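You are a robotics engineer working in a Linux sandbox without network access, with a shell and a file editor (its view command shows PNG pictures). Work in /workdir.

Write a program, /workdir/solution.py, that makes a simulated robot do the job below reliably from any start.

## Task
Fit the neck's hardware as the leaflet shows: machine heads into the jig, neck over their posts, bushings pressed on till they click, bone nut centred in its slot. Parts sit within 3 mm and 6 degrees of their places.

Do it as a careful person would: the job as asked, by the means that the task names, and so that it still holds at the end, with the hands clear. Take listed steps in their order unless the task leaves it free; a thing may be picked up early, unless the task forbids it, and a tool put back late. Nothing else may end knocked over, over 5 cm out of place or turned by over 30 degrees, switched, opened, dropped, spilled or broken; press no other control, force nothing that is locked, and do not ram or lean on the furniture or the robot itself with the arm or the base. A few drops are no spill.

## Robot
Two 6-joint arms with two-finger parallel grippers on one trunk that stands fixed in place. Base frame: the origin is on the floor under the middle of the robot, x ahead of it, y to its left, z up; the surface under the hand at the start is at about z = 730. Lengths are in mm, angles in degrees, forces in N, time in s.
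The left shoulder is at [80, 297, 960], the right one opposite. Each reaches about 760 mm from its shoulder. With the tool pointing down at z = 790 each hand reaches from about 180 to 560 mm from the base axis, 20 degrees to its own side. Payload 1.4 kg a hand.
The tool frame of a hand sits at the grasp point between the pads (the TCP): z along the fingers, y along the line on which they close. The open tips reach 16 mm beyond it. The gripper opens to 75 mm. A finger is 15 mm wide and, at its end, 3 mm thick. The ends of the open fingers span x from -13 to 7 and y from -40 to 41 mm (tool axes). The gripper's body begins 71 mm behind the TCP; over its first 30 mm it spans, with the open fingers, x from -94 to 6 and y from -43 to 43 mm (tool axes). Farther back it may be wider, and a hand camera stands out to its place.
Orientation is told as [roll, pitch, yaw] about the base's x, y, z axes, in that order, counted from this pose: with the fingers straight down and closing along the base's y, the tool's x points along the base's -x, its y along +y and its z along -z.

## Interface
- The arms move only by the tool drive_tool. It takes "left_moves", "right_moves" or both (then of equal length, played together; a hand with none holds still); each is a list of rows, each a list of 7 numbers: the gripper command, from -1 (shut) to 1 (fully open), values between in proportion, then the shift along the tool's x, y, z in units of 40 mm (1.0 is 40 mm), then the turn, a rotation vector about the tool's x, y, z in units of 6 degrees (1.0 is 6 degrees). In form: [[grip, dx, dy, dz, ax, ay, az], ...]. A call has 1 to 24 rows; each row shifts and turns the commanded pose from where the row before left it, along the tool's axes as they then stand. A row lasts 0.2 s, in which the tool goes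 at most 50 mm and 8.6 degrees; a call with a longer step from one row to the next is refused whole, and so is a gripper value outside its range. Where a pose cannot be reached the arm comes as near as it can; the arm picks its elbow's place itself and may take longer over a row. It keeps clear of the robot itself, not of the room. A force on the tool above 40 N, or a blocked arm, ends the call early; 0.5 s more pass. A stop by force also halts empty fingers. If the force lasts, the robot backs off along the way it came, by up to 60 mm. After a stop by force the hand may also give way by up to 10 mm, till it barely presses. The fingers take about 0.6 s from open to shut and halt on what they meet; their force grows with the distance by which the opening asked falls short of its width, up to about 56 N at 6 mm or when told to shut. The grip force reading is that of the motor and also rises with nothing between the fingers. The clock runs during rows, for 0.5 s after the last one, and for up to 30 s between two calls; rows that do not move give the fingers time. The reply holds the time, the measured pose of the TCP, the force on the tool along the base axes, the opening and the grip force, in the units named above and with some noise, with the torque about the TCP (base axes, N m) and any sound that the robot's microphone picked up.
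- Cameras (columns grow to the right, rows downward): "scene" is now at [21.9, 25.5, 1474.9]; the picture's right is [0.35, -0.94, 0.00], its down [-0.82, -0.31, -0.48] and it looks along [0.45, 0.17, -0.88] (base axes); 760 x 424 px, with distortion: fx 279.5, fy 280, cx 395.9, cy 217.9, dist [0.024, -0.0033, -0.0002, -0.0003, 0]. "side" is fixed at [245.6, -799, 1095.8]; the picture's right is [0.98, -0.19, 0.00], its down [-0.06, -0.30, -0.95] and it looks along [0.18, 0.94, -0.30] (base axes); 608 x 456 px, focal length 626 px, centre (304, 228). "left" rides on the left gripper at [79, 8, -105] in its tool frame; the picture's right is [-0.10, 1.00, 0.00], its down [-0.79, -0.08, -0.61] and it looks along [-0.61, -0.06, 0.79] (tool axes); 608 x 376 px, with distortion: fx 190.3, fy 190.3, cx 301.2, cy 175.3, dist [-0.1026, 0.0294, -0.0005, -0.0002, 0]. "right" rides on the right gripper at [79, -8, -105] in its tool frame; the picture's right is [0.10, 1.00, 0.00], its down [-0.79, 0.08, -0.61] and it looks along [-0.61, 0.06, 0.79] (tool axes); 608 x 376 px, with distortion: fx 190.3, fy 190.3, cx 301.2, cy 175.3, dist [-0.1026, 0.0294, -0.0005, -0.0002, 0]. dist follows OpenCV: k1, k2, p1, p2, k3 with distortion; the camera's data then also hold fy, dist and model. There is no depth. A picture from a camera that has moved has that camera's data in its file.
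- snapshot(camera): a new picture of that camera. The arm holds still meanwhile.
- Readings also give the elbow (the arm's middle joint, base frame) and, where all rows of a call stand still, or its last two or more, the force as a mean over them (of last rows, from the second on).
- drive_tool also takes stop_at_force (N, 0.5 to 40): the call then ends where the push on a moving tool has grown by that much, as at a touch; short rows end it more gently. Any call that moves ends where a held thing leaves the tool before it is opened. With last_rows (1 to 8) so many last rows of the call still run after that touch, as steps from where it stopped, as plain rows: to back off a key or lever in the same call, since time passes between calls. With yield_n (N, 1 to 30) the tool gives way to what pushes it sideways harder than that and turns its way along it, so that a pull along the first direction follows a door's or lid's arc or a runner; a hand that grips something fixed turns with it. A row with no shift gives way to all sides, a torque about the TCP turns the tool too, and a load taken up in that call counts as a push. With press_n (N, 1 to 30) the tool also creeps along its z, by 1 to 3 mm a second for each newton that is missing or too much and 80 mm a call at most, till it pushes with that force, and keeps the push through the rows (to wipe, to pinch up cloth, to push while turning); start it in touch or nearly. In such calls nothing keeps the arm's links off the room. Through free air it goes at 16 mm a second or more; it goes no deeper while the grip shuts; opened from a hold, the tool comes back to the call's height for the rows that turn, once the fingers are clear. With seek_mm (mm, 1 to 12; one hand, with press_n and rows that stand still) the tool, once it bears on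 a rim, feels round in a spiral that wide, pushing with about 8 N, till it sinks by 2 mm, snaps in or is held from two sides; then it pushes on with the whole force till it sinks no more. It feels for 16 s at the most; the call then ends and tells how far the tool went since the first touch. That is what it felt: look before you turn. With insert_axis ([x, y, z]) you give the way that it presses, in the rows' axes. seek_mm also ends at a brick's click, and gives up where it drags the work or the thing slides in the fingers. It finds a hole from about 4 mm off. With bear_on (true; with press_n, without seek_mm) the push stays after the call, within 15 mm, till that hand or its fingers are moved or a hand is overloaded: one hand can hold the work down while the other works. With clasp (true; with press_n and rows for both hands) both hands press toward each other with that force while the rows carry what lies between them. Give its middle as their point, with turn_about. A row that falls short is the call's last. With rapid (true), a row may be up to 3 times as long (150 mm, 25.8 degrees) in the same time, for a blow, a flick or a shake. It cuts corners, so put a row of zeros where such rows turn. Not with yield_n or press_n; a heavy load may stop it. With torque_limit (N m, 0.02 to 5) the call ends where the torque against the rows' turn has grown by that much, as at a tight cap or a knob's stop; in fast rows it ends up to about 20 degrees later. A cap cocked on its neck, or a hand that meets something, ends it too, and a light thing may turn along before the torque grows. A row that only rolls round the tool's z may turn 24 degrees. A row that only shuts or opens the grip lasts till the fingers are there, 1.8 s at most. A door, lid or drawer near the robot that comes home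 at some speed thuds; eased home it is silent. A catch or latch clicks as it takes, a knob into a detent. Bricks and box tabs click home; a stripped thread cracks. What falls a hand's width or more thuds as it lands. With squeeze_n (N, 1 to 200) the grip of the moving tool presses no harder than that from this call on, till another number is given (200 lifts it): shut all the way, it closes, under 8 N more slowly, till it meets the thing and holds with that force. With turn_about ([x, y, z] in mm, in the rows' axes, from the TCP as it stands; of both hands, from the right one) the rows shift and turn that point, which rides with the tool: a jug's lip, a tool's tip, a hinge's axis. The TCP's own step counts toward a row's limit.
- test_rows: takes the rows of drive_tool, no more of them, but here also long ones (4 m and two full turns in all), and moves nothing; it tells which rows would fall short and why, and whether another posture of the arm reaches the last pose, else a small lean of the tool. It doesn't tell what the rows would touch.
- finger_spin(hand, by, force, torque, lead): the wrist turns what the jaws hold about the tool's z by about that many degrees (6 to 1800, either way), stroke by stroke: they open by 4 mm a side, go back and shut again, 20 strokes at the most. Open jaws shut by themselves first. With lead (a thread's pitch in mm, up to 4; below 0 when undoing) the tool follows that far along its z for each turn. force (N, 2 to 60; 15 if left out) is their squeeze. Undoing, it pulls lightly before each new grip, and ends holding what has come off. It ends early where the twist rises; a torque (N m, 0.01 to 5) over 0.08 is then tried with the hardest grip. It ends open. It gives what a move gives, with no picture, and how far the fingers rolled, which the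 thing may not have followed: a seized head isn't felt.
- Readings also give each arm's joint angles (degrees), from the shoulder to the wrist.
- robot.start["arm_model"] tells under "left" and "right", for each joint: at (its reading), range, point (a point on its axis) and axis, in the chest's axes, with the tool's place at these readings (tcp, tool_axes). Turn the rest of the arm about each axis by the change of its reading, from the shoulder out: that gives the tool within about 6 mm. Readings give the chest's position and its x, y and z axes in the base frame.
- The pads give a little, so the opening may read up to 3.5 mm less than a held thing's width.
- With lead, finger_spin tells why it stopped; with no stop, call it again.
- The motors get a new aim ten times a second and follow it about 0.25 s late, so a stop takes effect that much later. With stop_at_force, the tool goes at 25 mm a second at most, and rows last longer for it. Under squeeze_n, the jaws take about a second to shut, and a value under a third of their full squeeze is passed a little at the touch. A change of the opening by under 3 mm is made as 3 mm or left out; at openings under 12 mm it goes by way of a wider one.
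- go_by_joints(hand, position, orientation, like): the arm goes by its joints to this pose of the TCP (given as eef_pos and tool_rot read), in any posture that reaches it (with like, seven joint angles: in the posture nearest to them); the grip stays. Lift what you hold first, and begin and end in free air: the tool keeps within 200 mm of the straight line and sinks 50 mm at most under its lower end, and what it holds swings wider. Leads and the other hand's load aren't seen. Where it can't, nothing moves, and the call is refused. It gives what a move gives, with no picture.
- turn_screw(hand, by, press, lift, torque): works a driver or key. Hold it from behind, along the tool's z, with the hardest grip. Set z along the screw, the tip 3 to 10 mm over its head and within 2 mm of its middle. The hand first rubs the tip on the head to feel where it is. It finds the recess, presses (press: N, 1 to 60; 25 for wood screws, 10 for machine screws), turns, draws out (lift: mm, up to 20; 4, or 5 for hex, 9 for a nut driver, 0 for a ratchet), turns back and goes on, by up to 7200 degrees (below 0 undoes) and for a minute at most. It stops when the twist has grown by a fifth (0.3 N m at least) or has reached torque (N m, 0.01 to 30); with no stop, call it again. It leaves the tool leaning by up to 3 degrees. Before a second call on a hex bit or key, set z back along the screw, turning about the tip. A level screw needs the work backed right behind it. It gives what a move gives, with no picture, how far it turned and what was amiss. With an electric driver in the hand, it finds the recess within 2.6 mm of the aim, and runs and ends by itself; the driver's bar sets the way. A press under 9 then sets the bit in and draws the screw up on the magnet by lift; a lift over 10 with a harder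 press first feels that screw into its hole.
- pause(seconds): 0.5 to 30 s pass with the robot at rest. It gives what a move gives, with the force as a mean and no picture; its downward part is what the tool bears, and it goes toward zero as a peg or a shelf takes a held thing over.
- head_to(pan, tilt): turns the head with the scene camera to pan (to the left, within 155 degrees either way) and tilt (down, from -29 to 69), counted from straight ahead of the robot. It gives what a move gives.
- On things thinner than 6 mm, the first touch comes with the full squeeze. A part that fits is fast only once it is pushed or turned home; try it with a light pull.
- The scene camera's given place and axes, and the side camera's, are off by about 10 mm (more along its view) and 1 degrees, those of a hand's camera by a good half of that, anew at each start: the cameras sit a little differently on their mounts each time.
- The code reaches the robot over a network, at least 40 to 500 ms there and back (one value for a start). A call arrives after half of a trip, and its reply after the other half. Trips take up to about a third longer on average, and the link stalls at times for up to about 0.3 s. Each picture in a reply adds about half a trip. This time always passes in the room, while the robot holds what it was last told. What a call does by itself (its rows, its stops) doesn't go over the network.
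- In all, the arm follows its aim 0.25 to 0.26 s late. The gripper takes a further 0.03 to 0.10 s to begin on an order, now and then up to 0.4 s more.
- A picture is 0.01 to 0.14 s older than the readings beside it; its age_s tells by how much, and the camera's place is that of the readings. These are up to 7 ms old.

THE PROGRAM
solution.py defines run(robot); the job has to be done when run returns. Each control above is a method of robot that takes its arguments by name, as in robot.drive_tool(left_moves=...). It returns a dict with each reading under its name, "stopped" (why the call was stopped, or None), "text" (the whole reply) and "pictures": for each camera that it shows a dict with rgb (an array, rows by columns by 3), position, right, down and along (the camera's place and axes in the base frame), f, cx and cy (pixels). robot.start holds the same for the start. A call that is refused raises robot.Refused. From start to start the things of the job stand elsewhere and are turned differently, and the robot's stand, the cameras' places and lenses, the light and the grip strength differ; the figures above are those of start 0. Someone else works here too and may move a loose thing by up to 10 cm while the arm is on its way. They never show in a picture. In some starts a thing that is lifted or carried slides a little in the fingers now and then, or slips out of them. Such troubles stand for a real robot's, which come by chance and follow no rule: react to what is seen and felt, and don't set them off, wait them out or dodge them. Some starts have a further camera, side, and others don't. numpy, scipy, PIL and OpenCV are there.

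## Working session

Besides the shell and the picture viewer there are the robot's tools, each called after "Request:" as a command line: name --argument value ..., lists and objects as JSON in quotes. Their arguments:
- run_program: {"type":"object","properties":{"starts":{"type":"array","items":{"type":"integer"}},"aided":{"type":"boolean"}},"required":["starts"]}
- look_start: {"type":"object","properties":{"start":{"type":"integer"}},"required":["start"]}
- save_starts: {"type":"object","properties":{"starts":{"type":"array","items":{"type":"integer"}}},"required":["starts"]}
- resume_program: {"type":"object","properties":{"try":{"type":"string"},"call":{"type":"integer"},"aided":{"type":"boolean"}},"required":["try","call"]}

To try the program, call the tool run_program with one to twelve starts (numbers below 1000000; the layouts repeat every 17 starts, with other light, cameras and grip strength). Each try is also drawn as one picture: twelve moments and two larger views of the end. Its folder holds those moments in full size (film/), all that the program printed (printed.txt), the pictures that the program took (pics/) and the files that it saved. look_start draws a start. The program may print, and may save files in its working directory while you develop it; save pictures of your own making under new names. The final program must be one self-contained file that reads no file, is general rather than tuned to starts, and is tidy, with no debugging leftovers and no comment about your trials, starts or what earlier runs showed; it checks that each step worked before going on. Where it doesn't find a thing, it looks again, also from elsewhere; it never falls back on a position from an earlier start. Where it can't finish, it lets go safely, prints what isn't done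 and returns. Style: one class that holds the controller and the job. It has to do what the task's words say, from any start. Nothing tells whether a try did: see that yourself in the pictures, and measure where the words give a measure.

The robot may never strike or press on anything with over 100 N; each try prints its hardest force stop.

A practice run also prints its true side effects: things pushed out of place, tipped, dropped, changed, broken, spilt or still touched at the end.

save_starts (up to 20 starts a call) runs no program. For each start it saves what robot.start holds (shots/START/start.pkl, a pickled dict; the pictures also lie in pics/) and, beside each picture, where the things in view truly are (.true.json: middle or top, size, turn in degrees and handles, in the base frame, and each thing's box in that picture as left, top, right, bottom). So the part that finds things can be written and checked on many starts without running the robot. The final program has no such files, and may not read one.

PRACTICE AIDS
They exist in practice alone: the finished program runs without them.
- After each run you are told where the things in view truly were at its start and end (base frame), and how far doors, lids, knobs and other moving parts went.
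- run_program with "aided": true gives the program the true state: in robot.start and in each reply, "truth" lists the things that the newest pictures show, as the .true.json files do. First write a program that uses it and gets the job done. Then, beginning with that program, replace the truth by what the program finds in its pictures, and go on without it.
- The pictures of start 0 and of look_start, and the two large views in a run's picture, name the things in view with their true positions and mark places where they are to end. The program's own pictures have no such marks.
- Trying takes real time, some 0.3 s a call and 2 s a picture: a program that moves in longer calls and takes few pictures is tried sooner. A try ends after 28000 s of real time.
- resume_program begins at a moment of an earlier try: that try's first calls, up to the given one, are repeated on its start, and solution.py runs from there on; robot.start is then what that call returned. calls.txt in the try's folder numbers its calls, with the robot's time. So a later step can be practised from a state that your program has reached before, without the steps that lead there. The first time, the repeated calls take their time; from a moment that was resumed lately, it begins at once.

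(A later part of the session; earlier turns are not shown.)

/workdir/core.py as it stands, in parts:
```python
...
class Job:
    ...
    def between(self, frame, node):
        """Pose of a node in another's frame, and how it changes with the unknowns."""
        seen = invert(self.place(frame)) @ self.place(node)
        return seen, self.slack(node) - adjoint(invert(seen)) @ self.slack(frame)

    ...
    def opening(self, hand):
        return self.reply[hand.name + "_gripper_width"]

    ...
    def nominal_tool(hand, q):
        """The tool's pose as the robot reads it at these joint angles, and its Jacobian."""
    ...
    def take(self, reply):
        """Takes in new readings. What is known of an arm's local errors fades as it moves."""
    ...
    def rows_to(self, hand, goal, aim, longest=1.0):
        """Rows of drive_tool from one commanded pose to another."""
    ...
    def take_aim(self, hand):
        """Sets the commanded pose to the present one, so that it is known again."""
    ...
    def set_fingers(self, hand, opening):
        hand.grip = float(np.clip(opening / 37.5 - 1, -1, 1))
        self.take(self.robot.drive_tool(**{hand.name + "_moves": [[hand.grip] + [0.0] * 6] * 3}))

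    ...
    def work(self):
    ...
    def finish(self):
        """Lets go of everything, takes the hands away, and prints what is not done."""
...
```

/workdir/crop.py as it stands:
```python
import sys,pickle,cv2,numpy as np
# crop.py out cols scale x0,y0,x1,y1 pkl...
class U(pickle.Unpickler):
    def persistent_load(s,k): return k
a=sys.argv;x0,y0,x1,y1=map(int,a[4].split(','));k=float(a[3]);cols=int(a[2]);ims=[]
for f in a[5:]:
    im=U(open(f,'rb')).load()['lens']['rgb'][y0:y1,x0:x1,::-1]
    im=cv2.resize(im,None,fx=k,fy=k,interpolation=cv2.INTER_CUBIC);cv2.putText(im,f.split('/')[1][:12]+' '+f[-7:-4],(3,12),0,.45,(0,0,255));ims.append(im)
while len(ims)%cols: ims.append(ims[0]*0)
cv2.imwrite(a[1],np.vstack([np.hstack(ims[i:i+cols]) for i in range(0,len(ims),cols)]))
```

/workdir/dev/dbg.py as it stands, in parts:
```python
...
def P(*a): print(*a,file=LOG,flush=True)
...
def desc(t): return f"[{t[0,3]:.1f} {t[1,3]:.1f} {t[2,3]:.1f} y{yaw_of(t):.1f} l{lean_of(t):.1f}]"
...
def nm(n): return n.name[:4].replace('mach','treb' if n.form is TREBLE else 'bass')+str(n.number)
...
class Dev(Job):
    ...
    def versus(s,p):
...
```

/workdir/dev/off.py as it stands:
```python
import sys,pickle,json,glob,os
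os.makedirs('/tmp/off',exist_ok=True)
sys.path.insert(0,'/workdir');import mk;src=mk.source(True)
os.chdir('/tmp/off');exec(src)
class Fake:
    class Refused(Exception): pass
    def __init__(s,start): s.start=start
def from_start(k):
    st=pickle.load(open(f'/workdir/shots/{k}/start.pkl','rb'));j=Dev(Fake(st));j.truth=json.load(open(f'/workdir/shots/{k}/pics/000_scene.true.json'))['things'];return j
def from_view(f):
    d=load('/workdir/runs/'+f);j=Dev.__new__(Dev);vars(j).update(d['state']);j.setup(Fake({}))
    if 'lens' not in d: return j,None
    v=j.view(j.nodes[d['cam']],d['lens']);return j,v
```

```bash
cd /workdir && python crop.py v/a.png 3 2 150,0,460,260 runs/034_start93/im/042.pkl runs/034_start93/im/043.pkl runs/034_start93/im/044.pkl runs/034_start93/im/045.pkl runs/034_start93/im/046.pkl runs/034_start93/im/047.pkl; grep -n "^VIEW" runs/034_start93/log.txt | sed -n '40,62p'
```

```text
338:VIEW 39 left t=365.5 call=180 cpu=66 [482.3 -108.0 829.5 y-58 t40]
342:VIEW 40 left t=365.5 call=181 cpu=66 [481.8 -107.9 829.2 y-58 t40]
366:VIEW 41 left t=371.5 call=183 cpu=69 [482.9 -111.7 789.8 y-60 t43]
375:VIEW 42 left t=381.6 call=189 cpu=70 [478.3 -108.1 793.3 y-59 t41]
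387:VIEW 43 left t=395.3 call=197 cpu=71 [559.4 59.9 843.3 y-30 t30]
447:VIEW 44 right t=418.4 call=201 cpu=83 [553.9 -49.2 844.5 y30 t30]
507:VIEW 45 left t=438.4 call=205 cpu=93 [559.4 120.7 848.6 y-15 t26]
566:VIEW 46 left t=454.3 call=209 cpu=105 [477.4 63.0 856.4 y-30 t15]
626:VIEW 47 right t=474.0 call=213 cpu=115 [477.8 -97.5 857.1 y30 t15]
685:VIEW 48 right t=489.1 call=217 cpu=126 [552.8 -162.9 846.2 y15 t25]
729:VIEW 49 left t=507.4 call=222 cpu=134 [482.7 187.4 859.1 y-15 t10]
733:VIEW 50 right t=520.2 call=227 cpu=136 [405.8 -29.6 858.5 y30 t10]
737:VIEW 51 left t=533.8 call=232 cpu=139 [425.8 109.7 860.9 y-30 t0]
740:VIEW 52 left t=540.6 call=236 cpu=141 [563.8 240.5 850.4 y-0 t20]
744:VIEW 53 right t=552.4 call=241 cpu=143 [421.6 -147.2 859.9 y15 t-0]
748:VIEW 54 left t=562.5 call=245 cpu=146 [422.9 238.5 857.8 y0 t-0]
775:VIEW 55 left t=569.8 call=248 cpu=150 [494.1 312.1 861.1 y0 t5]
778:VIEW 56 left t=576.1 call=252 cpu=152 [568.4 360.2 853.2 y15 t20]
781:VIEW 57 left t=582.0 call=256 cpu=154 [426.3 370.8 858.6 y15 t0]
802:VIEW 58 left t=590.0 call=260 cpu=157 [558.7 486.5 848.3 y15 t25]
805:VIEW 59 left t=596.0 call=264 cpu=159 [415.8 496.0 857.2 y30 t5]
814:VIEW 60 left t=601.9 call=268 cpu=161 [366.7 417.2 858.6 y15 t-5]
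832:VIEW 61 left t=607.3 call=271 cpu=164 [425.9 369.7 860.4 y15 t0]
```

View /workdir/v/a.png

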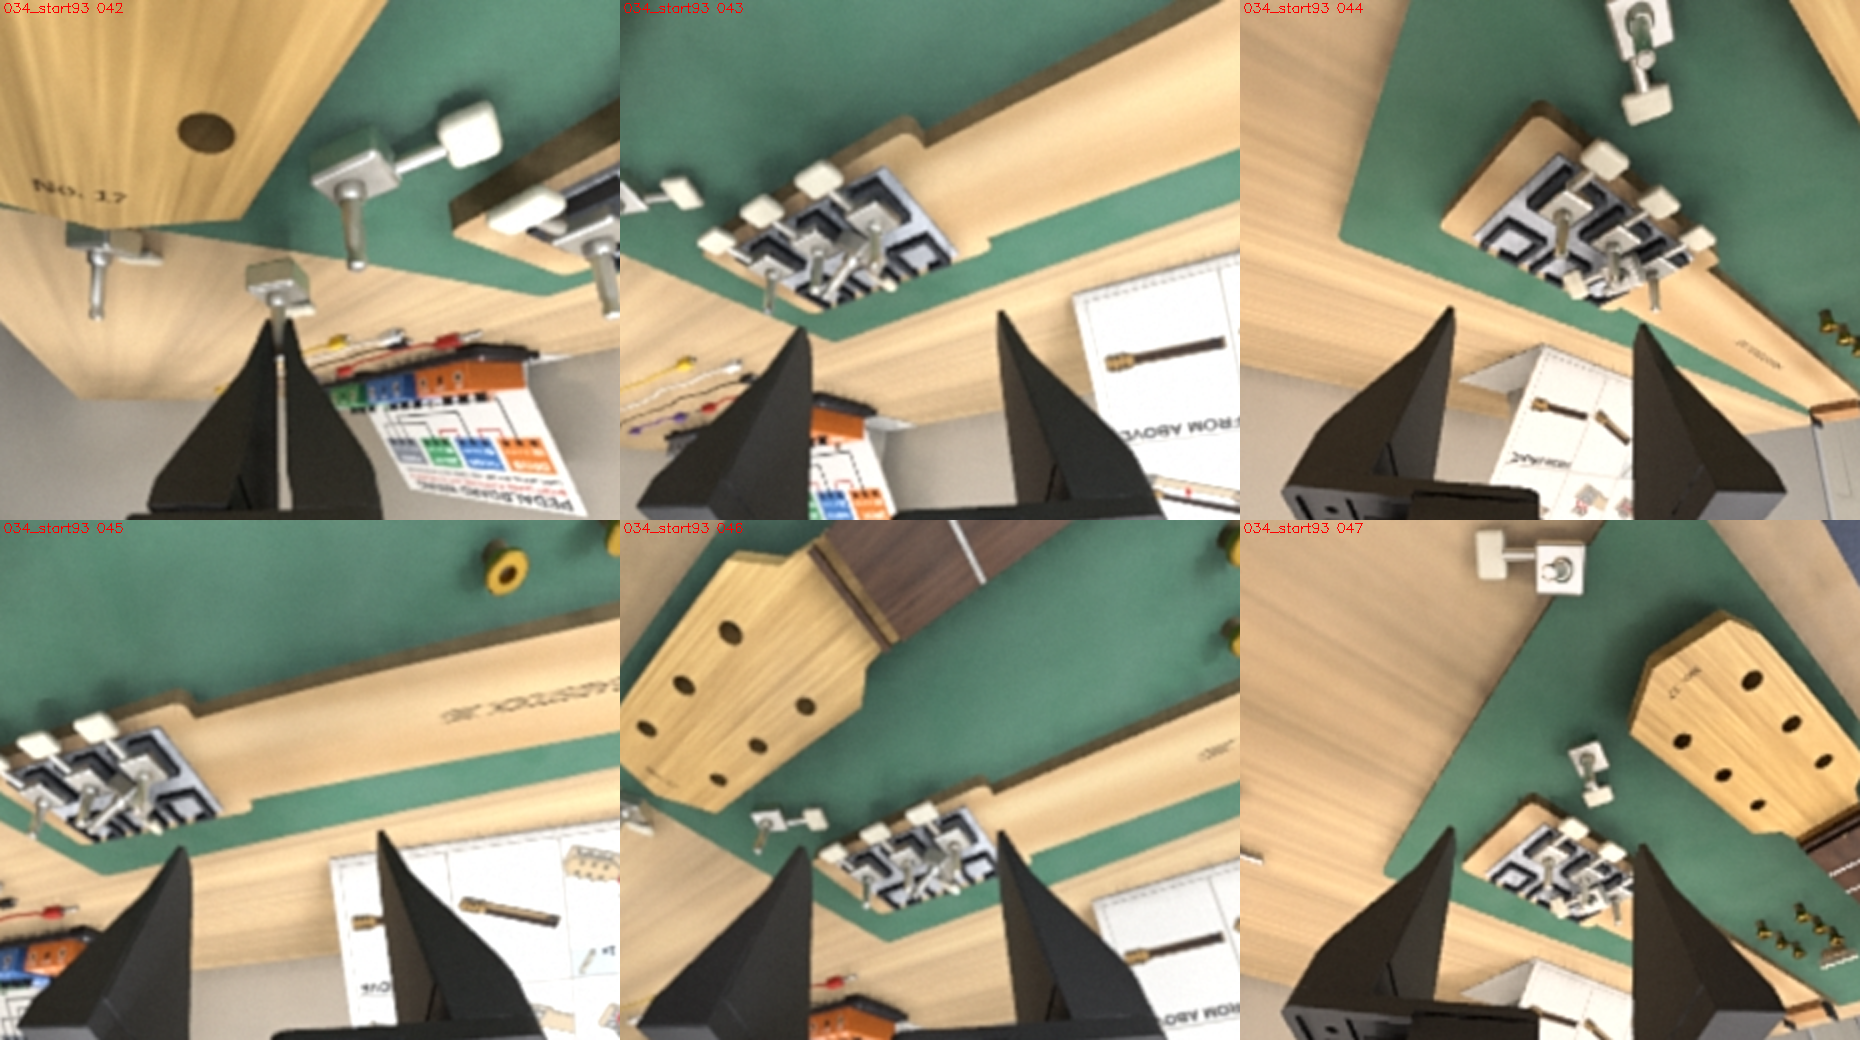

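```bash
cd /workdir && python - <<'E'
exec(open('/workdir/dev/off.py').read())
for f in ['034_start93/im/043.pkl','034_start93/im/047.pkl','034_start93/im/130.pkl']:
    j,v=from_view(f)
    for t in j.truth:
        if 'machine' in t['name'] or 'jig' in t['name']: print({k:t[k] for k in t if k not in('box',)})
    print()
E
for s in 91 92; do L=runs/034_start$s/log.txt; grep -E "^PLAN|left the tool|passed its|TROUBLE|release|choose.*True|SEARCH|SETDOWN" $L | cut -c1-190 | grep -B3 -A6 -E "left the tool|passed its|TROUBLE"; echo ======; done
```

```text
{'name': 'treble machine head', 'centre': [557.0, -28.0, 772.0], 'size': [24.0, 50.0, 37.0], 'yaw': -93.0, 'tilt': 0, 'foot_top_z': [754.0, 791.0]}
{'name': 'treble machine head', 'centre': [562.0, 46.0, 772.0], 'size': [24.0, 50.0, 37.0], 'yaw': -93.0, 'tilt': 0, 'foot_top_z': [754.0, 791.0]}
{'name': 'treble machine head', 'centre': [559.0, 9.0, 772.0], 'size': [24.0, 50.0, 37.0], 'yaw': -94.0, 'tilt': 0, 'foot_top_z': [754.0, 791.0]}
{'name': 'bass machine head', 'centre': [435.0, -141.0, 752.0], 'size': [24.0, 50.0, 37.0], 'yaw': -145.0, 'tilt': 16, 'foot_top_z': [727.0, 778.0]}
{'name': 'bass machine head', 'centre': [504.0, -42.0, 757.0], 'size': [24.0, 50.0, 37.0], 'yaw': -29.0, 'tilt': 0, 'foot_top_z': [739.0, 776.0]}
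{'name': 'bass machine head', 'centre': [599.0, 17.0, 776.0], 'size': [24.0, 50.0, 37.0], 'yaw': -104.0, 'tilt': 42, 'foot_top_z': [753.0, 798.0]}
{'name': 'headstock jig', 'centre': [615.0, 257.0, 758.0], 'size': [647.0, 96.0, 38.0], 'yaw': -94.0, 'tilt': 0, 'foot_top_z': [739.0, 777.0]}

{'name': 'treble machine head', 'centre': [557.0, -28.0, 772.0], 'size': [24.0, 50.0, 37.0], 'yaw': -93.0, 'tilt': 0, 'foot_top_z': [754.0, 791.0]}
{'name': 'treble machine head', 'centre': [562.0, 46.0, 772.0], 'size': [24.0, 50.0, 37.0], 'yaw': -93.0, 'tilt': 0, 'foot_top_z': [754.0, 791.0]}
{'name': 'treble machine head', 'centre': [559.0, 9.0, 772.0], 'size': [24.0, 50.0, 37.0], 'yaw': -94.0, 'tilt': 0, 'foot_top_z': [754.0, 791.0]}
{'name': 'bass machine head', 'centre': [435.0, -141.0, 752.0], 'size': [24.0, 50.0, 37.0], 'yaw': -145.0, 'tilt': 16, 'foot_top_z': [727.0, 778.0]}
{'name': 'bass machine head', 'centre': [504.0, -42.0, 757.0], 'size': [24.0, 50.0, 37.0], 'yaw': -29.0, 'tilt': 0, 'foot_top_z': [739.0, 776.0]}
{'name': 'bass machine head', 'centre': [599.0, 17.0, 776.0], 'size': [24.0, 50.0, 37.0], 'yaw': -104.0, 'tilt': 42, 'foot_top_z': [753.0, 798.0]}

{'name': 'treble machine head', 'centre': [557.0, -28.0, 772.0], 'size': [24.0, 50.0, 37.0], 'yaw': -93.0, 'tilt': 0, 'foot_top_z': [754.0, 791.0]}
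{'name': 'treble machine head', 'centre': [563.0, 46.0, 772.0], 'size': [24.0, 50.0, 37.0], 'yaw': -93.0, 'tilt': 0, 'foot_top_z': [754.0, 791.0]}
{'name': 'treble machine head', 'centre': [559.0, 9.0, 772.0], 'size': [24.0, 50.0, 37.0], 'yaw': -95.0, 'tilt': 0, 'foot_top_z': [754.0, 791.0]}
{'name': 'bass machine head', 'centre': [636.0, 41.0, 772.0], 'size': [24.0, 50.0, 37.0], 'yaw': -94.0, 'tilt': 0, 'foot_top_z': [754.0, 791.0]}
{'name': 'bass machine head', 'centre': [637.0, 7.0, 786.0], 'size': [24.0, 50.0, 37.0], 'yaw': -93.0, 'tilt': 1, 'foot_top_z': [767.0, 805.0]}
{'name': 'bass machine head', 'centre': [607.0, 17.0, 776.0], 'size': [24.0, 50.0, 37.0], 'yaw': -110.0, 'tilt': 29, 'foot_top_z': [751.0, 801.0]}
{'name': 'headstock jig', 'centre': [615.0, 257.0, 758.0], 'size': [647.0, 96.0, 38.0], 'yaw': -94.0, 'tilt': 0, 'foot_top_z': [739.0, 777.0]}

   choose bush20 True [-0.3 -18.0 8.0 y0.0 l0.0] err [-0.3 -0.   0. ] true bras [444.0, 82.0, 752.0] y90.0 l0
   choose nut8 True [-21.8 120.0 8.0 y-0.0 l0.0] err [-0.8  0.   0. ] true bone [423.0, 220.0, 752.0] y-90.0 l0
PLAN treb14 [433.0 20.9 738.9 y-177.5 l0.0] right from [431.2 19.8 774.6 y32 t15] to jig6 [511.7 -117.4 789.8 y29 t15] cpu 1.0
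TROUBLE a machine head does not go into its place call 35 view 10
SETDOWN treb14
   release treb14 on boar5 [-29.7 -329.3 0.0 y165.0 l0.2] w 4.3
PLAN treb10 [429.8 -83.5 739.1 y-177.1 l0.0] right from [428.0 -84.6 774.8 y33 t15] to jig6 [511.1 -117.1 789.7 y29 t15] cpu 0.9
   release treb10 on jig6 [-22.4 37.5 14.9 y179.9 l0.2] w 4.6
PLAN treb13 [430.4 -31.9 739.1 y173.8 l0.0] right from [428.5 -32.7 774.9 y24 t15] to jig6 [510.2 -154.6 789.7 y29 t15] cpu 0.9
   release treb13 on jig6 [-21.7 0.0 14.7 y-179.8 l0.4] w 4.6
--
PLAN bass11 [403.6 -239.3 739.1 y-16.0 l0.0] right from [401.5 -239.3 774.9 y-1 t15] to jig6 [550.1 -192.1 789.6 y14 t15] cpu 0.7
   release bass11 on jig6 [20.8 -36.4 14.9 y0.4 l0.6] w 4.6
PLAN neck7 [317.3 -150.4 753.2 y-1.0 l0.0] left from [321.2 95.8 771.1 y-92 t8] to jig6 [535.3 91.9 782.9 y-92 t8] cpu 0.4
TROUBLE a neck does not go into its place call 292 view 89
SETDOWN neck7
   release neck7 on boar5 [-117.1 -239.8 8.8 y0.2 l1.3] w 46.4
PLAN neck7 [318.6 -147.0 753.2 y-0.7 l0.0] left from [321.3 99.3 771.2 y-92 t8] to jig6 [534.3 91.8 783.3 y-92 t8] cpu 0.4
   !! stopped in row 8 (left hand): the held thing left the tool; the commanded pose is now the measured one ['heard: thud', 'stopped in row 8 (left hand): the held thing left the tool; the 
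TROUBLE the left arm was stopped: None call 321 view 97
   release neck7 on boar5 [-37.9 -244.1 99.3 y0.5 l3.0] w 0.0
PLAN neck7 [348.4 -147.8 750.2 y0.2 l0.5] left from [347.0 98.4 769.4 y-91 t8] to jig6 [536.4 91.6 782.6 y-92 t8] cpu 0.2
   !! stopped in row 7 (left hand): the held thing left the tool; the commanded pose is now the measured one ['stopped in row 7 (left hand): the held thing left the tool; the commanded pose 
TROUBLE the left arm was stopped: None call 342 view 103
   release neck7 on boar5 [-83.3 -244.2 45.7 y1.3 l1.8] w 0.0
PLAN neck7 [359.5 -149.0 747.9 y-1.8 l17.1] left from [372.0 97.0 765.1 y-91 t8] to jig6 [538.1 91.2 781.9 y-92 t8] cpu 0.4
   release neck7 on jig6 [1.1 -2.0 29.2 y-0.1 l0.3] w 46.4
PLAN bush20 [442.5 71.6 745.7 y-0.9 l0.1] right from [440.7 69.9 765.4 y44 t20] to bass9 [553.0 -156.7 791.3 y15 t20] cpu 0.8
   release bush20 on bass9 [0.9 0.6 21.7 y-29.9 l0.2] w 13.5
PLAN bush17 [400.4 72.2 745.7 y-0.9 l0.0] right from [399.3 71.2 765.5 y44 t15] to bass11 [553.1 -193.3 791.4 y14 t15] cpu 0.7
   !! stopped in row 12 (right hand): the force on the tool passed its limit at 40 N (the readings are from after the stop); the commanded pose is now the measured one ['stopped in row 12 (r
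   release bush17 on bass11 [1.0 0.2 22.7 y-30.0 l0.4] w 13.5
PLAN bush18 [442.6 111.6 745.7 y-0.9 l0.1] right from [440.1 109.2 765.0 y44 t25] to bass12 [552.3 -120.3 791.0 y15 t25] cpu 0.6
   release bush18 on bass12 [1.8 0.7 24.3 y-30.0 l0.3] w 13.5
PLAN bush15 [400.7 112.4 745.7 y-1.0 l0.0] right from [398.9 110.6 765.3 y44 t20] to treb14 [510.3 -192.7 791.2 y14 t20] cpu 0.7
   release bush15 on treb14 [-0.6 -0.4 22.9 y150.3 l0.5] w 13.5
PLAN bush19 [443.1 151.8 745.7 y-1.0 l0.0] left from [441.6 152.2 765.5 y-16 t15] to boar5 [379.3 -13.5 757.5 y-46 t15] cpu 3.2
======
PLAN bush15 [488.8 228.4 748.4 y0.5 l0.0] left from [483.6 229.7 767.0 y-14 t35] to treb11 [566.2 -1.7 792.9 y-33 t35] cpu 1.9
   release bush15 on treb11 [-0.3 0.7 24.3 y164.8 l0.6] w 12.8
PLAN bush20 [530.4 268.9 748.4 y0.5 l0.0] left from [528.9 268.9 768.2 y1 t15] to boar5 [391.3 56.3 760.2 y-29 t15] cpu 3.5
   !! stopped in row 22 (left hand): the held thing left the tool; the commanded pose is now the measured one ['stopped in row 22 (left hand): the held thing left the tool; the commanded pos
TROUBLE the left arm was stopped: None call 650 view 132
   release bush20 on boar5 [-142.6 -149.8 23.2 y-30.0 l0.1] w 0.0
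SEARCH [-142.58 -149.83   23.15]
   choose bush20 True [-148.6 -144.6 -0.0 y0.0 l0.0] err [-0.6  0.4 -0. ] true bras [396.0, 55.0, 744.0] y15.0 l0
PLAN bush20 [384.0 60.8 740.5 y0.5 l0.0] right from [381.5 58.3 759.8 y46 t25] to treb12 [564.8 -43.3 793.7 y28 t25] cpu 0.5
   release bush20 on treb12 [-0.5 -1.3 22.3 y165.1 l0.5] w 12.5
PLAN bush18 [488.3 268.2 748.4 y0.5 l0.0] left from [486.8 268.2 768.2 y1 t15] to boar5 [391.1 56.1 760.3 y-29 t15] cpu 3.3
======
```

```bash
cd /workdir && cat > dev/drop.py <<'E'
MAXSEARCH=30
MAXTROUBLE=30
DROP={'machine head':0.3,'bushing':0.45,'nut':0.9}
class Dev(Dev):
    drop=None
    def travel(s,hand,goal):
        held=[p for p in s.parts if p.parent is hand and p is not s.neck]
        rng=np.random.RandomState(int(s.reply['time_s']*10)+s.calls)
        if held and rng.rand()<DROP[held[0].name] and not getattr(held[0],'dropped',0) and not getattr(s,'clearing',0): s.drop=held[0],rng.rand()
        super().travel(hand,goal)
    def empty_hands(s):
        s.clearing=1
        try: super().empty_hands()
        finally: s.clearing=0
    def command(s,hand,path,rapid=False):
        if not s.drop: return super().command(hand,path,rapid)
        (part,u),s.drop=s.drop,None
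        rows=[];aims=[]
        for goal in s.nominal_tool(hand,np.clip(path,*hand.limits.T))[0]:
            r=s.rows_to(hand,goal,hand.aim);rows+=r;hand.aim=goal
        k=int(min(4+u*(len(rows)-10),21));rows=rows[:k+2]
        for r in rows[k:]: r[0]=(s.opening(hand)+14)/37.5-1
        s.take(s.robot.drive_tool(**{hand.name+'_moves':rows}));s.set_fingers(hand,0);s.take_aim(hand)
        part.dropped=1;s.fell=part
        P('DROPPED',nm(part),'row',k,desc(s.between(s.board,part)[0]))
        raise RuntimeError('dropped')
    def look_down_at(s,*a,**k):
        v=super().look_down_at(*a,**k)
        if getattr(s,'fell',None) is not None and v is not None:
            p,s.fell=s.fell,None;s.stations=0
            P('LANDED',nm(p),'view',v.n,s.versus(p))
        s.stations=getattr(s,'stations',-99)+1
        if s.stations>7 and any(not p.found for p in s.parts): raise KeyError('not found in 7 stations')
        return v
    def search(s,parts,near=None):
        s.stations=0 if near is not None else -99;super().search(parts,near)
def script(j):
    j.work();j.finish();P('FINISHED')
E
cat mk.py; python mk.py dev/drop.py
```

```text
import sys,glob
def source(dev):
    s=''.join(open(f).read() for f in sorted(glob.glob('/workdir/src/*.py')))
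    if dev:
        a='        result.lesson = sense'
        s=s.replace(a,"        result.surprise = np.sqrt(found[:count] @ stiff[:count, :count] @ found[:count]);result.pixels, result.hits = pixels, hits\n"+a)
        s+='\n\n'+open('/workdir/dev/dbg.py').read()
    return s
if __name__=='__main__':
    open('/workdir/solution.py','w').write(source(True)+'\n'+open(sys.argv[1]).read() if len(sys.argv)>1 else source(False))
    open('/workdir/core.py','w').write(source(False))
```

Request:
run_program --starts '[0,1,2,5,6,9,10,11,12,13]' --aided true

```text
start 0: the program ran to its end; ended at 653 s after 302 calls; force stops 0; side effects: none; picture: runs/035_start0/film.png
truly, at the start (base frame, mm): maple guitar neck middle [276.0, 147.0, 765.0], turned -90.0 degrees; treble machine head middle [370.0, 77.0, 757.0], turned -86.0 degrees; treble machine head middle [370.0, 26.0, 757.0], turned -95.0 degrees; treble machine head middle [302.0, -215.0, 757.0], turned -4.0 degrees; bass machine head middle [370.0, -80.0, 757.0], turned -86.0 degrees; bass machine head middle [363.0, -249.0, 750.0], turned 171.0 degrees; bass machine head middle [370.0, -187.0, 757.0], turned -88.0 degrees; bone string nut middle [373.0, 270.0, 752.0], turned -90.0 degrees; brass bushing middle [352.0, 212.0, 752.0], turned 90.0 degrees; brass bushing middle [352.0, 172.0, 752.0], turned 90.0 degrees; brass bushing middle [352.0, 132.0, 752.0], turned 90.0 degrees; brass bushing middle [394.0, 212.0, 752.0], turned 90.0 degrees; brass bushing middle [394.0, 172.0, 752.0], turned 90.0 degrees; brass bushing middle [394.0, 132.0, 752.0], turned 90.0 degrees; green job board middle [394.0, 150.0, 741.0], turned -90.0 degrees; headstock jig middle [490.0, 156.0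, 758.0], turned -90.0 degrees
truly, at the end (base frame, mm): maple guitar neck middle [276.0, 147.0, 765.0], turned -90.0 degrees; treble machine head middle [451.0, -58.0, 771.0], turned -90.0 degrees; treble machine head middle [454.0, -96.0, 772.0], turned -89.0 degrees; treble machine head middle [453.0, -133.0, 772.0], turned -90.0 degrees; bass machine head middle [400.0, -75.0, 750.0], turned -164.0 degrees; bass machine head middle [359.0, -246.0, 748.0], turned 170.0 degrees; bass machine head middle [527.0, -58.0, 772.0], turned -90.0 degrees; bone string nut middle [373.0, 270.0, 752.0], turned -90.0 degrees; brass bushing middle [352.0, 212.0, 752.0], turned 90.0 degrees; brass bushing middle [352.0, 172.0, 752.0], turned 90.0 degrees; brass bushing middle [352.0, 132.0, 752.0], turned 90.0 degrees; brass bushing middle [394.0, 212.0, 752.0], turned 90.0 degrees; brass bushing middle [394.0, 172.0, 752.0], turned 90.0 degrees; brass bushing middle [394.0, 132.0, 752.0], turned 90.0 degrees; green job board middle [394.0, 150.0, 741.0], turned -90.0 degrees; headstock jig middle [490.0, 156.0, 758.0], turned -90.0 degrees
gave up 'not found in 7 stations'

start 1: the program ran to its end; ended at 2320 s after 1131 calls; force stops 1, the hardest at 40 N; side effects: none; picture: runs/035_start1/film.png
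truly, at the start (base frame, mm): maple guitar neck middle [376.0, 147.0, 765.0], turned -90.0 degrees; treble machine head middle [487.0, 79.0, 757.0], turned -60.0 degrees; treble machine head middle [470.0, 26.0, 757.0], turned -95.0 degrees; treble machine head middle [470.0, -29.0, 757.0], turned -88.0 degrees; bass machine head middle [470.0, -80.0, 757.0], turned -86.0 degrees; bass machine head middle [470.0, -135.0, 757.0], turned -95.0 degrees; bass machine head middle [388.0, -233.0, 753.0], turned 150.0 degrees; bone string nut middle [473.0, 270.0, 752.0], turned -90.0 degrees; brass bushing middle [452.0, 212.0, 752.0], turned 90.0 degrees; brass bushing middle [452.0, 172.0, 752.0], turned 90.0 degrees; brass bushing middle [452.0, 132.0, 752.0], turned 90.0 degrees; brass bushing middle [494.0, 212.0, 752.0], turned 90.0 degrees; brass bushing middle [494.0, 172.0, 752.0], turned 90.0 degrees; brass bushing middle [494.0, 132.0, 752.0], turned 90.0 degrees; green job board middle [494.0, 150.0, 741.0], turned -90.0 degrees; headstock jig middle [590.0, 156.0, 758.0], turned -90.0 degrees
truly, at the end (base frame, mm): maple guitar neck middle [563.0, 141.0, 777.0], turned -93.0 degrees; treble machine head middle [509.0, -136.0, 772.0], turned -93.0 degrees; treble machine head middle [514.0, -62.0, 772.0], turned -93.0 degrees; treble machine head middle [511.0, -99.0, 772.0], turned -94.0 degrees; bass machine head middle [585.0, -103.0, 772.0], turned -93.0 degrees; bass machine head middle [587.0, -66.0, 772.0], turned -94.0 degrees; bass machine head middle [583.0, -140.0, 772.0], turned -93.0 degrees; bone string nut middle [514.0, 82.0, 752.0], turned -96.0 degrees; brass bushing middle [528.0, -97.0, 778.0], turned 49.0 degrees; brass bushing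 middle [530.0, -60.0, 778.0], turned 77.0 degrees; brass bushing middle [570.0, -100.0, 778.0], turned 75.0 degrees; brass bushing middle [525.0, -134.0, 778.0], turned 34.0 degrees; brass bushing middle [572.0, -63.0, 778.0], turned 78.0 degrees; brass bushing middle [567.0, -137.0, 778.0], turned 43.0 degrees; green job board middle [494.0, 150.0, 741.0], turned -90.0 degrees; headstock jig middle [563.0, 150.0, 758.0], turned -93.0 degrees
truly, parts that move: mailer right inner wall turns from 90 (shut) to 0 (open) degrees: -0 at the start, -0 to -0 on the way, -0 at the end; mailer right wall top turns from 90 (shut) to 0 (open) degrees: -0 at the start, -0 to -0 on the way, -0 at the end; mailer right front ear turns from 90 (shut) to 0 (open) degrees: -0 at the start, -0 to -0 on the way, -0 at the end
gave up the fingers did not close on a nut

start 2: the program ran to its end; ended at 650 s after 348 calls; force stops 0; side effects: none; picture: runs/035_start2/film.png
truly, at the start (base frame, mm): maple guitar neck middle [376.0, 147.0, 765.0], turned -90.0 degrees; treble machine head middle [470.0, 77.0, 757.0], turned -86.0 degrees; treble machine head middle [470.0, 26.0, 757.0], turned -95.0 degrees; treble machine head middle [470.0, -29.0, 757.0], turned -88.0 degrees; bass machine head middle [470.0, -80.0, 757.0], turned -86.0 degrees; bass machine head middle [476.0, -172.0, 757.0], turned -81.0 degrees; bass machine head middle [380.0, -220.0, 757.0], turned 105.0 degrees; bone string nut middle [473.0, 270.0, 752.0], turned -90.0 degrees; brass bushing middle [452.0, 212.0, 752.0], turned 90.0 degrees; brass bushing middle [452.0, 172.0, 752.0], turned 90.0 degrees; brass bushing middle [452.0, 132.0, 752.0], turned 90.0 degrees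; brass bushing middle [494.0, 212.0, 752.0], turned 90.0 degrees; brass bushing middle [494.0, 172.0, 752.0], turned 90.0 degrees; brass bushing middle [494.0, 132.0, 752.0], turned 90.0 degrees; green job board middle [494.0, 150.0, 741.0], turned -90.0 degrees; headstock jig middle [590.0, 156.0, 758.0], turned -90.0 degrees
truly, at the end (base frame, mm): maple guitar neck middle [579.0, 146.0, 777.0], turned -92.0 degrees; treble machine head middle [534.0, -133.0, 772.0], turned -91.0 degrees; treble machine head middle [536.0, -59.0, 772.0], turned -92.0 degrees; treble machine head middle [535.0, -96.0, 772.0], turned -91.0 degrees; bass machine head middle [610.0, -61.0, 772.0], turned -92.0 degrees; bass machine head middle [609.0, -98.0, 772.0], turned -92.0 degrees; bass machine head middle [608.0, -135.0, 772.0], turned -92.0 degrees; bone string nut middle [473.0, 270.0, 752.0], turned -90.0 degrees; brass bushing middle [452.0, 212.0, 752.0], turned 90.0 degrees; brass bushing middle [452.0, 172.0, 752.0], turned 90.0 degrees; brass bushing middle [528.0, -11.0, 744.0], turned 73.0 degrees; brass bushing middle [494.0, 212.0, 752.0], turned 90.0 degrees; brass bushing middle [494.0, 172.0, 752.0], turned 90.0 degrees; brass bushing middle [595.0, -58.0, 778.0], turned 75.0 degrees; white power plug middle [632.0, -364.0, 736.0], turned 91.0 degrees; headstock jig middle [579.0, 154.0, 758.0], turned -92.0 degrees
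gave up no way to carry a bushing

start 5: the program ran to its end; ended at 975 s after 440 calls; force stops 0; side effects: none; picture: runs/035_start5/film.png
truly, at the start (base frame, mm): maple guitar neck middle [326.0, 97.0, 765.0], turned -90.0 degrees; treble machine head middle [420.0, 27.0, 757.0], turned -86.0 degrees; treble machine head middle [420.0, -24.0, 757.0], turned -95.0 degrees; treble machine head middle [420.0, -79.0, 757.0], turned -88.0 degrees; bass machine head middle [420.0, -130.0, 757.0], turned -86.0 degrees; bass machine head middle [420.0, -185.0, 757.0], turned -95.0 degrees; bass machine head middle [416.0, -267.0, 757.0], turned 98.0 degrees; bone string nut middle [423.0, 220.0, 752.0], turned -90.0 degrees; brass bushing middle [402.0, 162.0, 752.0], turned 90.0 degrees; brass bushing middle [402.0, 122.0, 752.0], turned 90.0 degrees; brass bushing middle [402.0, 82.0, 752.0], turned 90.0 degrees; brass bushing middle [444.0, 162.0, 752.0], turned 90.0 degrees; brass bushing middle [444.0, 122.0, 752.0], turned 90.0 degrees; brass bushing middle [444.0, 82.0, 752.0], turned 90.0 degrees; green job board middle [444.0, 100.0, 741.0], turned -90.0 degrees; headstock jig middle [540.0, 106.0, 758.0], turned -90.0 degrees
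truly, at the end (base frame, mm): maple guitar neck middle [541.0, 96.0, 777.0], turned -90.0 degrees; treble machine head middle [504.0, -146.0, 772.0], turned -90.0 degrees; treble machine head middle [504.0, -183.0, 772.0], turned -90.0 degrees; treble machine head middle [504.0, -109.0, 772.0], turned -90.0 degrees; bass machine head middle [578.0, -108.0, 772.0], turned -90.0 degrees; bass machine head middle [578.0, -145.0, 772.0], turned -90.0 degrees; bass machine head middle [578.0, -182.0, 772.0], turned -90.0 degrees; bone string nut middle [423.0, 220.0, 752.0], turned -90.0 degrees; brass bushing middle [402.0, 162.0, 752.0], turned 90.0 degrees; brass bushing middle [490.0, -45.0, 744.0], turned -28.0 degrees; brass bushing middle [562.0, -181.0, 778.0], turned 49.0 degrees; brass bushing middle [444.0, 162.0, 752.0], turned 90.0 degrees; brass bushing middle [562.0, -144.0, 778.0], turned 61.0 degrees; brass bushing middle [562.0, -107.0, 778.0], turned 61.0 degrees; headstock jig middle [540.0, 106.0, 758.0], turned -90.0 degrees; green job board middle [444.0, 100.0, 741.0], turned -90.0 degrees
gave up a bushing is not where it was

start 6: the program ran to its end; ended at 621 s after 318 calls; force stops 0; side effects: none; picture: runs/035_start6/film.png
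truly, at the start (base frame, mm): maple guitar neck middle [326.0, 97.0, 765.0], turned -90.0 degrees; treble machine head middle [420.0, 27.0, 757.0], turned -86.0 degrees; treble machine head middle [420.0, -24.0, 757.0], turned -95.0 degrees; treble machine head middle [420.0, -79.0, 757.0], turned -88.0 degrees; bass machine head middle [420.0, -130.0, 757.0], turned -86.0 degrees; bass machine head middle [420.0, -186.0, 757.0], turned -95.0 degrees; bass machine head middle [373.0, -286.0, 753.0], turned 171.0 degrees; bone string nut middle [423.0, 220.0, 752.0], turned -90.0 degrees; brass bushing middle [402.0, 162.0, 752.0], turned 90.0 degrees; brass bushing middle [402.0, 122.0, 752.0], turned 90.0 degrees; brass bushing middle [402.0, 82.0, 752.0], turned 90.0 degrees; brass bushing middle [444.0, 162.0, 752.0], turned 90.0 degrees; brass bushing middle [444.0, 122.0, 752.0], turned 90.0 degrees; brass bushing middle [444.0, 82.0, 752.0], turned 90.0 degrees; green job board middle [444.0, 100.0, 741.0], turned -90.0 degrees; headstock jig middle [540.0, 106.0, 758.0], turned -90.0 degrees
truly, at the end (base frame, mm): maple guitar neck middle [540.0, 97.0, 777.0], turned -90.0 degrees; treble machine head middle [503.0, -146.0, 772.0], turned -90.0 degrees; treble machine head middle [503.0, -183.0, 772.0], turned -89.0 degrees; treble machine head middle [503.0, -108.0, 772.0], turned -90.0 degrees; bass machine head middle [577.0, -109.0, 772.0], turned -90.0 degrees; bass machine head middle [577.0, -145.0, 772.0], turned -90.0 degrees; bass machine head middle [577.0, -182.0, 772.0], turned -90.0 degrees; bone string nut middle [423.0, 220.0, 752.0], turned -90.0 degrees; brass bushing middle [402.0, 162.0, 752.0], turned 90.0 degrees; brass bushing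 middle [402.0, 122.0, 752.0], turned 90.0 degrees; brass bushing middle [498.0, -51.0, 746.0], turned -70.0 degrees; brass bushing middle [444.0, 162.0, 752.0], turned 90.0 degrees; brass bushing middle [444.0, 122.0, 752.0], turned 90.0 degrees; brass bushing middle [561.0, -180.0, 778.0], turned 64.0 degrees; green job board middle [444.0, 100.0, 741.0], turned -90.0 degrees; headstock jig middle [540.0, 106.0, 758.0], turned -90.0 degrees
gave up 'not found in 7 stations'

start 9: the program ran to its end; ended at 492 s after 241 calls; force stops 0; side effects: none; picture: runs/035_start9/film.png
truly, at the start (base frame, mm): maple guitar neck middle [276.0, 97.0, 765.0], turned -90.0 degrees; treble machine head middle [370.0, 27.0, 757.0], turned -86.0 degrees; treble machine head middle [370.0, -24.0, 757.0], turned -95.0 degrees; treble machine head middle [370.0, -79.0, 757.0], turned -88.0 degrees; bass machine head middle [375.0, -135.0, 757.0], turned 138.0 degrees; bass machine head middle [280.0, -285.0, 753.0], turned 172.0 degrees; bass machine head middle [357.0, -235.0, 757.0], turned -74.0 degrees; bone string nut middle [373.0, 220.0, 752.0], turned -90.0 degrees; brass bushing middle [352.0, 162.0, 752.0], turned 90.0 degrees; brass bushing middle [352.0, 122.0, 752.0], turned 90.0 degrees; brass bushing middle [352.0, 82.0, 752.0], turned 90.0 degrees; brass bushing middle [394.0, 162.0, 752.0], turned 90.0 degrees; brass bushing middle [394.0, 122.0, 752.0], turned 90.0 degrees; brass bushing middle [394.0, 82.0, 752.0], turned 90.0 degrees; green job board middle [394.0, 100.0, 741.0], turned -90.0 degrees; headstock jig middle [490.0, 106.0, 758.0], turned -90.0 degrees
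truly, at the end (base frame, mm): maple guitar neck middle [276.0, 97.0, 765.0], turned -90.0 degrees; treble machine head middle [454.0, -182.0, 772.0], turned -90.0 degrees; treble machine head middle [453.0, -145.0, 772.0], turned -90.0 degrees; treble machine head middle [453.0, -108.0, 772.0], turned -90.0 degrees; bass machine head middle [400.0, -156.0, 750.0], turned -70.0 degrees; bass machine head middle [527.0, -145.0, 772.0], turned -89.0 degrees; bass machine head middle [527.0, -108.0, 772.0], turned -91.0 degrees; bone string nut middle [373.0, 220.0, 752.0], turned -90.0 degrees; brass bushing middle [352.0, 162.0, 752.0], turned 90.0 degrees; brass bushing middle [352.0, 122.0, 752.0], turned 90.0 degrees; brass bushing middle [352.0, 82.0, 752.0], turned 90.0 degrees; brass bushing middle [394.0, 162.0, 752.0], turned 90.0 degrees; brass bushing middle [394.0, 122.0, 752.0], turned 90.0 degrees; brass bushing middle [394.0, 82.0, 752.0], turned 90.0 degrees; green job board middle [394.0, 100.0, 741.0], turned -90.0 degrees; headstock jig middle [490.0, 106.0, 758.0], turned -90.0 degrees
gave up 'not found in 7 stations'

start 10: the program ran to its end; ended at 877 s after 437 calls; force stops 0; side effects: none; picture: runs/035_start10/film.png
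truly, at the start (base frame, mm): maple guitar neck middle [326.0, 147.0, 765.0], turned -90.0 degrees; treble machine head middle [420.0, 77.0, 757.0], turned -86.0 degrees; treble machine head middle [420.0, 26.0, 757.0], turned -95.0 degrees; treble machine head middle [420.0, -29.0, 757.0], turned -88.0 degrees; bass machine head middle [420.0, -80.0, 757.0], turned -86.0 degrees; bass machine head middle [420.0, -135.0, 757.0], turned -95.0 degrees; bass machine head middle [377.0, -218.0, 757.0], turned 83.0 degrees; bone string nut middle [423.0, 270.0, 752.0], turned -90.0 degrees; brass bushing middle [402.0, 212.0, 752.0], turned 90.0 degrees; brass bushing middle [402.0, 172.0, 752.0], turned 90.0 degrees; brass bushing middle [402.0, 132.0, 752.0], turned 90.0 degrees; brass bushing middle [444.0, 212.0, 752.0], turned 90.0 degrees; brass bushing middle [444.0, 172.0, 752.0], turned 90.0 degrees; brass bushing middle [444.0, 132.0, 752.0], turned 90.0 degrees; green job board middle [444.0, 150.0, 741.0], turned -90.0 degrees; headstock jig middle [540.0, 156.0, 758.0], turned -90.0 degrees
truly, at the end (base frame, mm): maple guitar neck middle [540.0, 147.0, 777.0], turned -90.0 degrees; treble machine head middle [504.0, -95.0, 772.0], turned -90.0 degrees; treble machine head middle [504.0, -132.0, 772.0], turned -90.0 degrees; treble machine head middle [504.0, -58.0, 772.0], turned -90.0 degrees; bass machine head middle [577.0, -58.0, 772.0], turned -90.0 degrees; bass machine head middle [578.0, -95.0, 772.0], turned -90.0 degrees; bass machine head middle [578.0, -132.0, 772.0], turned -89.0 degrees; bone string nut middle [423.0, 270.0, 752.0], turned -90.0 degrees; brass bushing middle [402.0, 212.0, 752.0], turned 90.0 degrees; brass bushing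 middle [402.0, 172.0, 752.0], turned 90.0 degrees; brass bushing middle [562.0, -56.0, 778.0], turned 78.0 degrees; brass bushing middle [444.0, 212.0, 752.0], turned 90.0 degrees; brass bushing middle [498.0, 175.0, 745.0], turned 54.0 degrees; brass bushing middle [562.0, -130.0, 778.0], turned 52.0 degrees; green job board middle [444.0, 150.0, 741.0], turned -90.0 degrees; headstock jig middle [540.0, 156.0, 758.0], turned -90.0 degrees
gave up 'not found in 7 stations'

start 11: the program ran to its end; ended at 562 s after 271 calls; force stops 0; side effects: none; picture: runs/035_start11/film.png
truly, at the start (base frame, mm): maple guitar neck middle [326.0, 97.0, 765.0], turned -90.0 degrees; treble machine head middle [435.0, 45.0, 757.0], turned 80.0 degrees; treble machine head middle [420.0, -24.0, 757.0], turned -95.0 degrees; treble machine head middle [408.0, -75.0, 757.0], turned 86.0 degrees; bass machine head middle [420.0, -130.0, 757.0], turned -86.0 degrees; bass machine head middle [420.0, -186.0, 757.0], turned -95.0 degrees; bass machine head middle [336.0, -268.0, 757.0], turned 104.0 degrees; bone string nut middle [423.0, 220.0, 752.0], turned -90.0 degrees; brass bushing middle [402.0, 162.0, 752.0], turned 90.0 degrees; brass bushing middle [402.0, 122.0, 752.0], turned 90.0 degrees; brass bushing middle [402.0, 82.0, 752.0], turned 90.0 degrees; brass bushing middle [444.0, 162.0, 752.0], turned 90.0 degrees; brass bushing middle [444.0, 122.0, 752.0], turned 90.0 degrees; brass bushing middle [444.0, 82.0, 752.0], turned 90.0 degrees; green job board middle [444.0, 100.0, 741.0], turned -90.0 degrees; headstock jig middle [540.0, 106.0, 758.0], turned -90.0 degrees
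truly, at the end (base frame, mm): maple guitar neck middle [326.0, 97.0, 765.0], turned -90.0 degrees; treble machine head middle [510.0, -133.0, 778.0], turned -6.0 degrees; treble machine head middle [503.0, -108.0, 772.0], turned -90.0 degrees; treble machine head middle [408.0, -75.0, 757.0], turned 86.0 degrees; bass machine head middle [420.0, -130.0, 757.0], turned -86.0 degrees; bass machine head middle [420.0, -186.0, 757.0], turned -95.0 degrees; bass machine head middle [475.0, -143.0, 765.0], turned 85.0 degrees; bone string nut middle [423.0, 220.0, 752.0], turned -90.0 degrees; brass bushing middle [402.0, 162.0, 752.0], turned 90.0 degrees; brass bushing middle [402.0, 122.0, 752.0], turned 90.0 degrees; brass bushing middle [402.0, 82.0, 752.0], turned 90.0 degrees; brass bushing middle [444.0, 162.0, 752.0], turned 90.0 degrees; brass bushing middle [444.0, 122.0, 752.0], turned 90.0 degrees; brass bushing middle [444.0, 82.0, 752.0], turned 90.0 degrees; green job board middle [444.0, 100.0, 741.0], turned -90.0 degrees; headstock jig middle [540.0, 105.0, 758.0], turned -90.0 degrees
gave up 'not found in 7 stations'

start 12: the program ran to its end; ended at 865 s after 419 calls; force stops 0; side effects: none; picture: runs/035_start12/film.png
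truly, at the start (base frame, mm): maple guitar neck middle [276.0, 247.0, 765.0], turned -90.0 degrees; treble machine head middle [370.0, 177.0, 757.0], turned -86.0 degrees; treble machine head middle [370.0, 126.0, 757.0], turned -95.0 degrees; treble machine head middle [401.0, 35.0, 757.0], turned -144.0 degrees; bass machine head middle [388.0, -39.0, 757.0], turned -123.0 degrees; bass machine head middle [381.0, -141.0, 752.0], turned -176.0 degrees; bass machine head middle [285.0, -96.0, 757.0], turned -90.0 degrees; bone string nut middle [373.0, 370.0, 752.0], turned -90.0 degrees; brass bushing middle [352.0, 312.0, 752.0], turned 90.0 degrees; brass bushing middle [352.0, 272.0, 752.0], turned 90.0 degrees; brass bushing middle [352.0, 232.0, 752.0], turned 90.0 degrees; brass bushing middle [394.0, 312.0, 752.0], turned 90.0 degrees; brass bushing middle [394.0, 272.0, 752.0], turned 90.0 degrees; brass bushing middle [394.0, 232.0, 752.0], turned 90.0 degrees; green job board middle [394.0, 250.0, 741.0], turned -90.0 degrees; headstock jig middle [490.0, 256.0, 758.0], turned -90.0 degrees
truly, at the end (base frame, mm): maple guitar neck middle [490.0, 247.0, 777.0], turned -90.0 degrees; treble machine head middle [453.0, 41.0, 772.0], turned -90.0 degrees; treble machine head middle [453.0, 4.0, 772.0], turned -90.0 degrees; treble machine head middle [453.0, -33.0, 772.0], turned -90.0 degrees; bass machine head middle [527.0, -32.0, 772.0], turned -88.0 degrees; bass machine head middle [527.0, 5.0, 772.0], turned -89.0 degrees; bass machine head middle [527.0, 41.0, 772.0], turned -90.0 degrees; bone string nut middle [373.0, 370.0, 752.0], turned -90.0 degrees; brass bushing middle [352.0, 312.0, 752.0], turned 90.0 degrees; brass bushing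 middle [419.0, 26.0, 744.0], turned 156.0 degrees; brass bushing middle [511.0, -30.0, 778.0], turned 66.0 degrees; brass bushing middle [394.0, 312.0, 752.0], turned 90.0 degrees; brass bushing middle [511.0, 44.0, 778.0], turned 70.0 degrees; brass bushing middle [511.0, 7.0, 778.0], turned 84.0 degrees; green job board middle [394.0, 250.0, 741.0], turned -90.0 degrees; white power plug middle [532.0, -264.0, 736.0], turned 91.0 degrees
gave up no way to carry a bushing

start 13: the program ran to its end; ended at 438 s after 217 calls; force stops 0; side effects: none; picture: runs/035_start13/film.png
truly, at the start (base frame, mm): maple guitar neck middle [376.0, 97.0, 765.0], turned -90.0 degrees; treble machine head middle [470.0, 27.0, 757.0], turned -86.0 degrees; treble machine head middle [470.0, -24.0, 757.0], turned -95.0 degrees; treble machine head middle [470.0, -79.0, 757.0], turned -88.0 degrees; bass machine head middle [470.0, -130.0, 757.0], turned -86.0 degrees; bass machine head middle [473.0, -196.0, 757.0], turned -128.0 degrees; bass machine head middle [394.0, -270.0, 757.0], turned 144.0 degrees; bone string nut middle [473.0, 220.0, 752.0], turned -90.0 degrees; brass bushing middle [452.0, 162.0, 752.0], turned 90.0 degrees; brass bushing middle [452.0, 122.0, 752.0], turned 90.0 degrees; brass bushing middle [452.0, 82.0, 752.0], turned 90.0 degrees; brass bushing middle [494.0, 162.0, 752.0], turned 90.0 degrees; brass bushing middle [494.0, 122.0, 752.0], turned 90.0 degrees; brass bushing middle [494.0, 82.0, 752.0], turned 90.0 degrees; green job board middle [494.0, 100.0, 741.0], turned -90.0 degrees; headstock jig middle [590.0, 106.0, 758.0], turned -90.0 degrees
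truly, at the end (base frame, mm): maple guitar neck middle [376.0, 97.0, 765.0], turned -90.0 degrees; treble machine head middle [553.0, -108.0, 772.0], turned -89.0 degrees; treble machine head middle [553.0, -183.0, 772.0], turned -89.0 degrees; treble machine head middle [553.0, -145.0, 772.0], turned -90.0 degrees; bass machine head middle [627.0, -108.0, 772.0], turned -90.0 degrees; bass machine head middle [627.0, -145.0, 772.0], turned -90.0 degrees; bass machine head middle [445.0, -246.0, 750.0], turned -84.0 degrees; bone string nut middle [473.0, 220.0, 752.0], turned -90.0 degrees; brass bushing middle [452.0, 162.0, 752.0], turned 90.0 degrees; brass bushing middle [452.0, 122.0, 752.0], turned 90.0 degrees; brass bushing middle [452.0, 82.0, 752.0], turned 90.0 degrees; brass bushing middle [494.0, 162.0, 752.0], turned 90.0 degrees; brass bushing middle [494.0, 122.0, 752.0], turned 90.0 degrees; brass bushing middle [494.0, 82.0, 752.0], turned 90.0 degrees; headstock jig middle [590.0, 106.0, 758.0], turned -90.0 degrees; green job board middle [494.0, 100.0, 741.0], turned -90.0 degrees
gave up 'not found in 7 stations'
```

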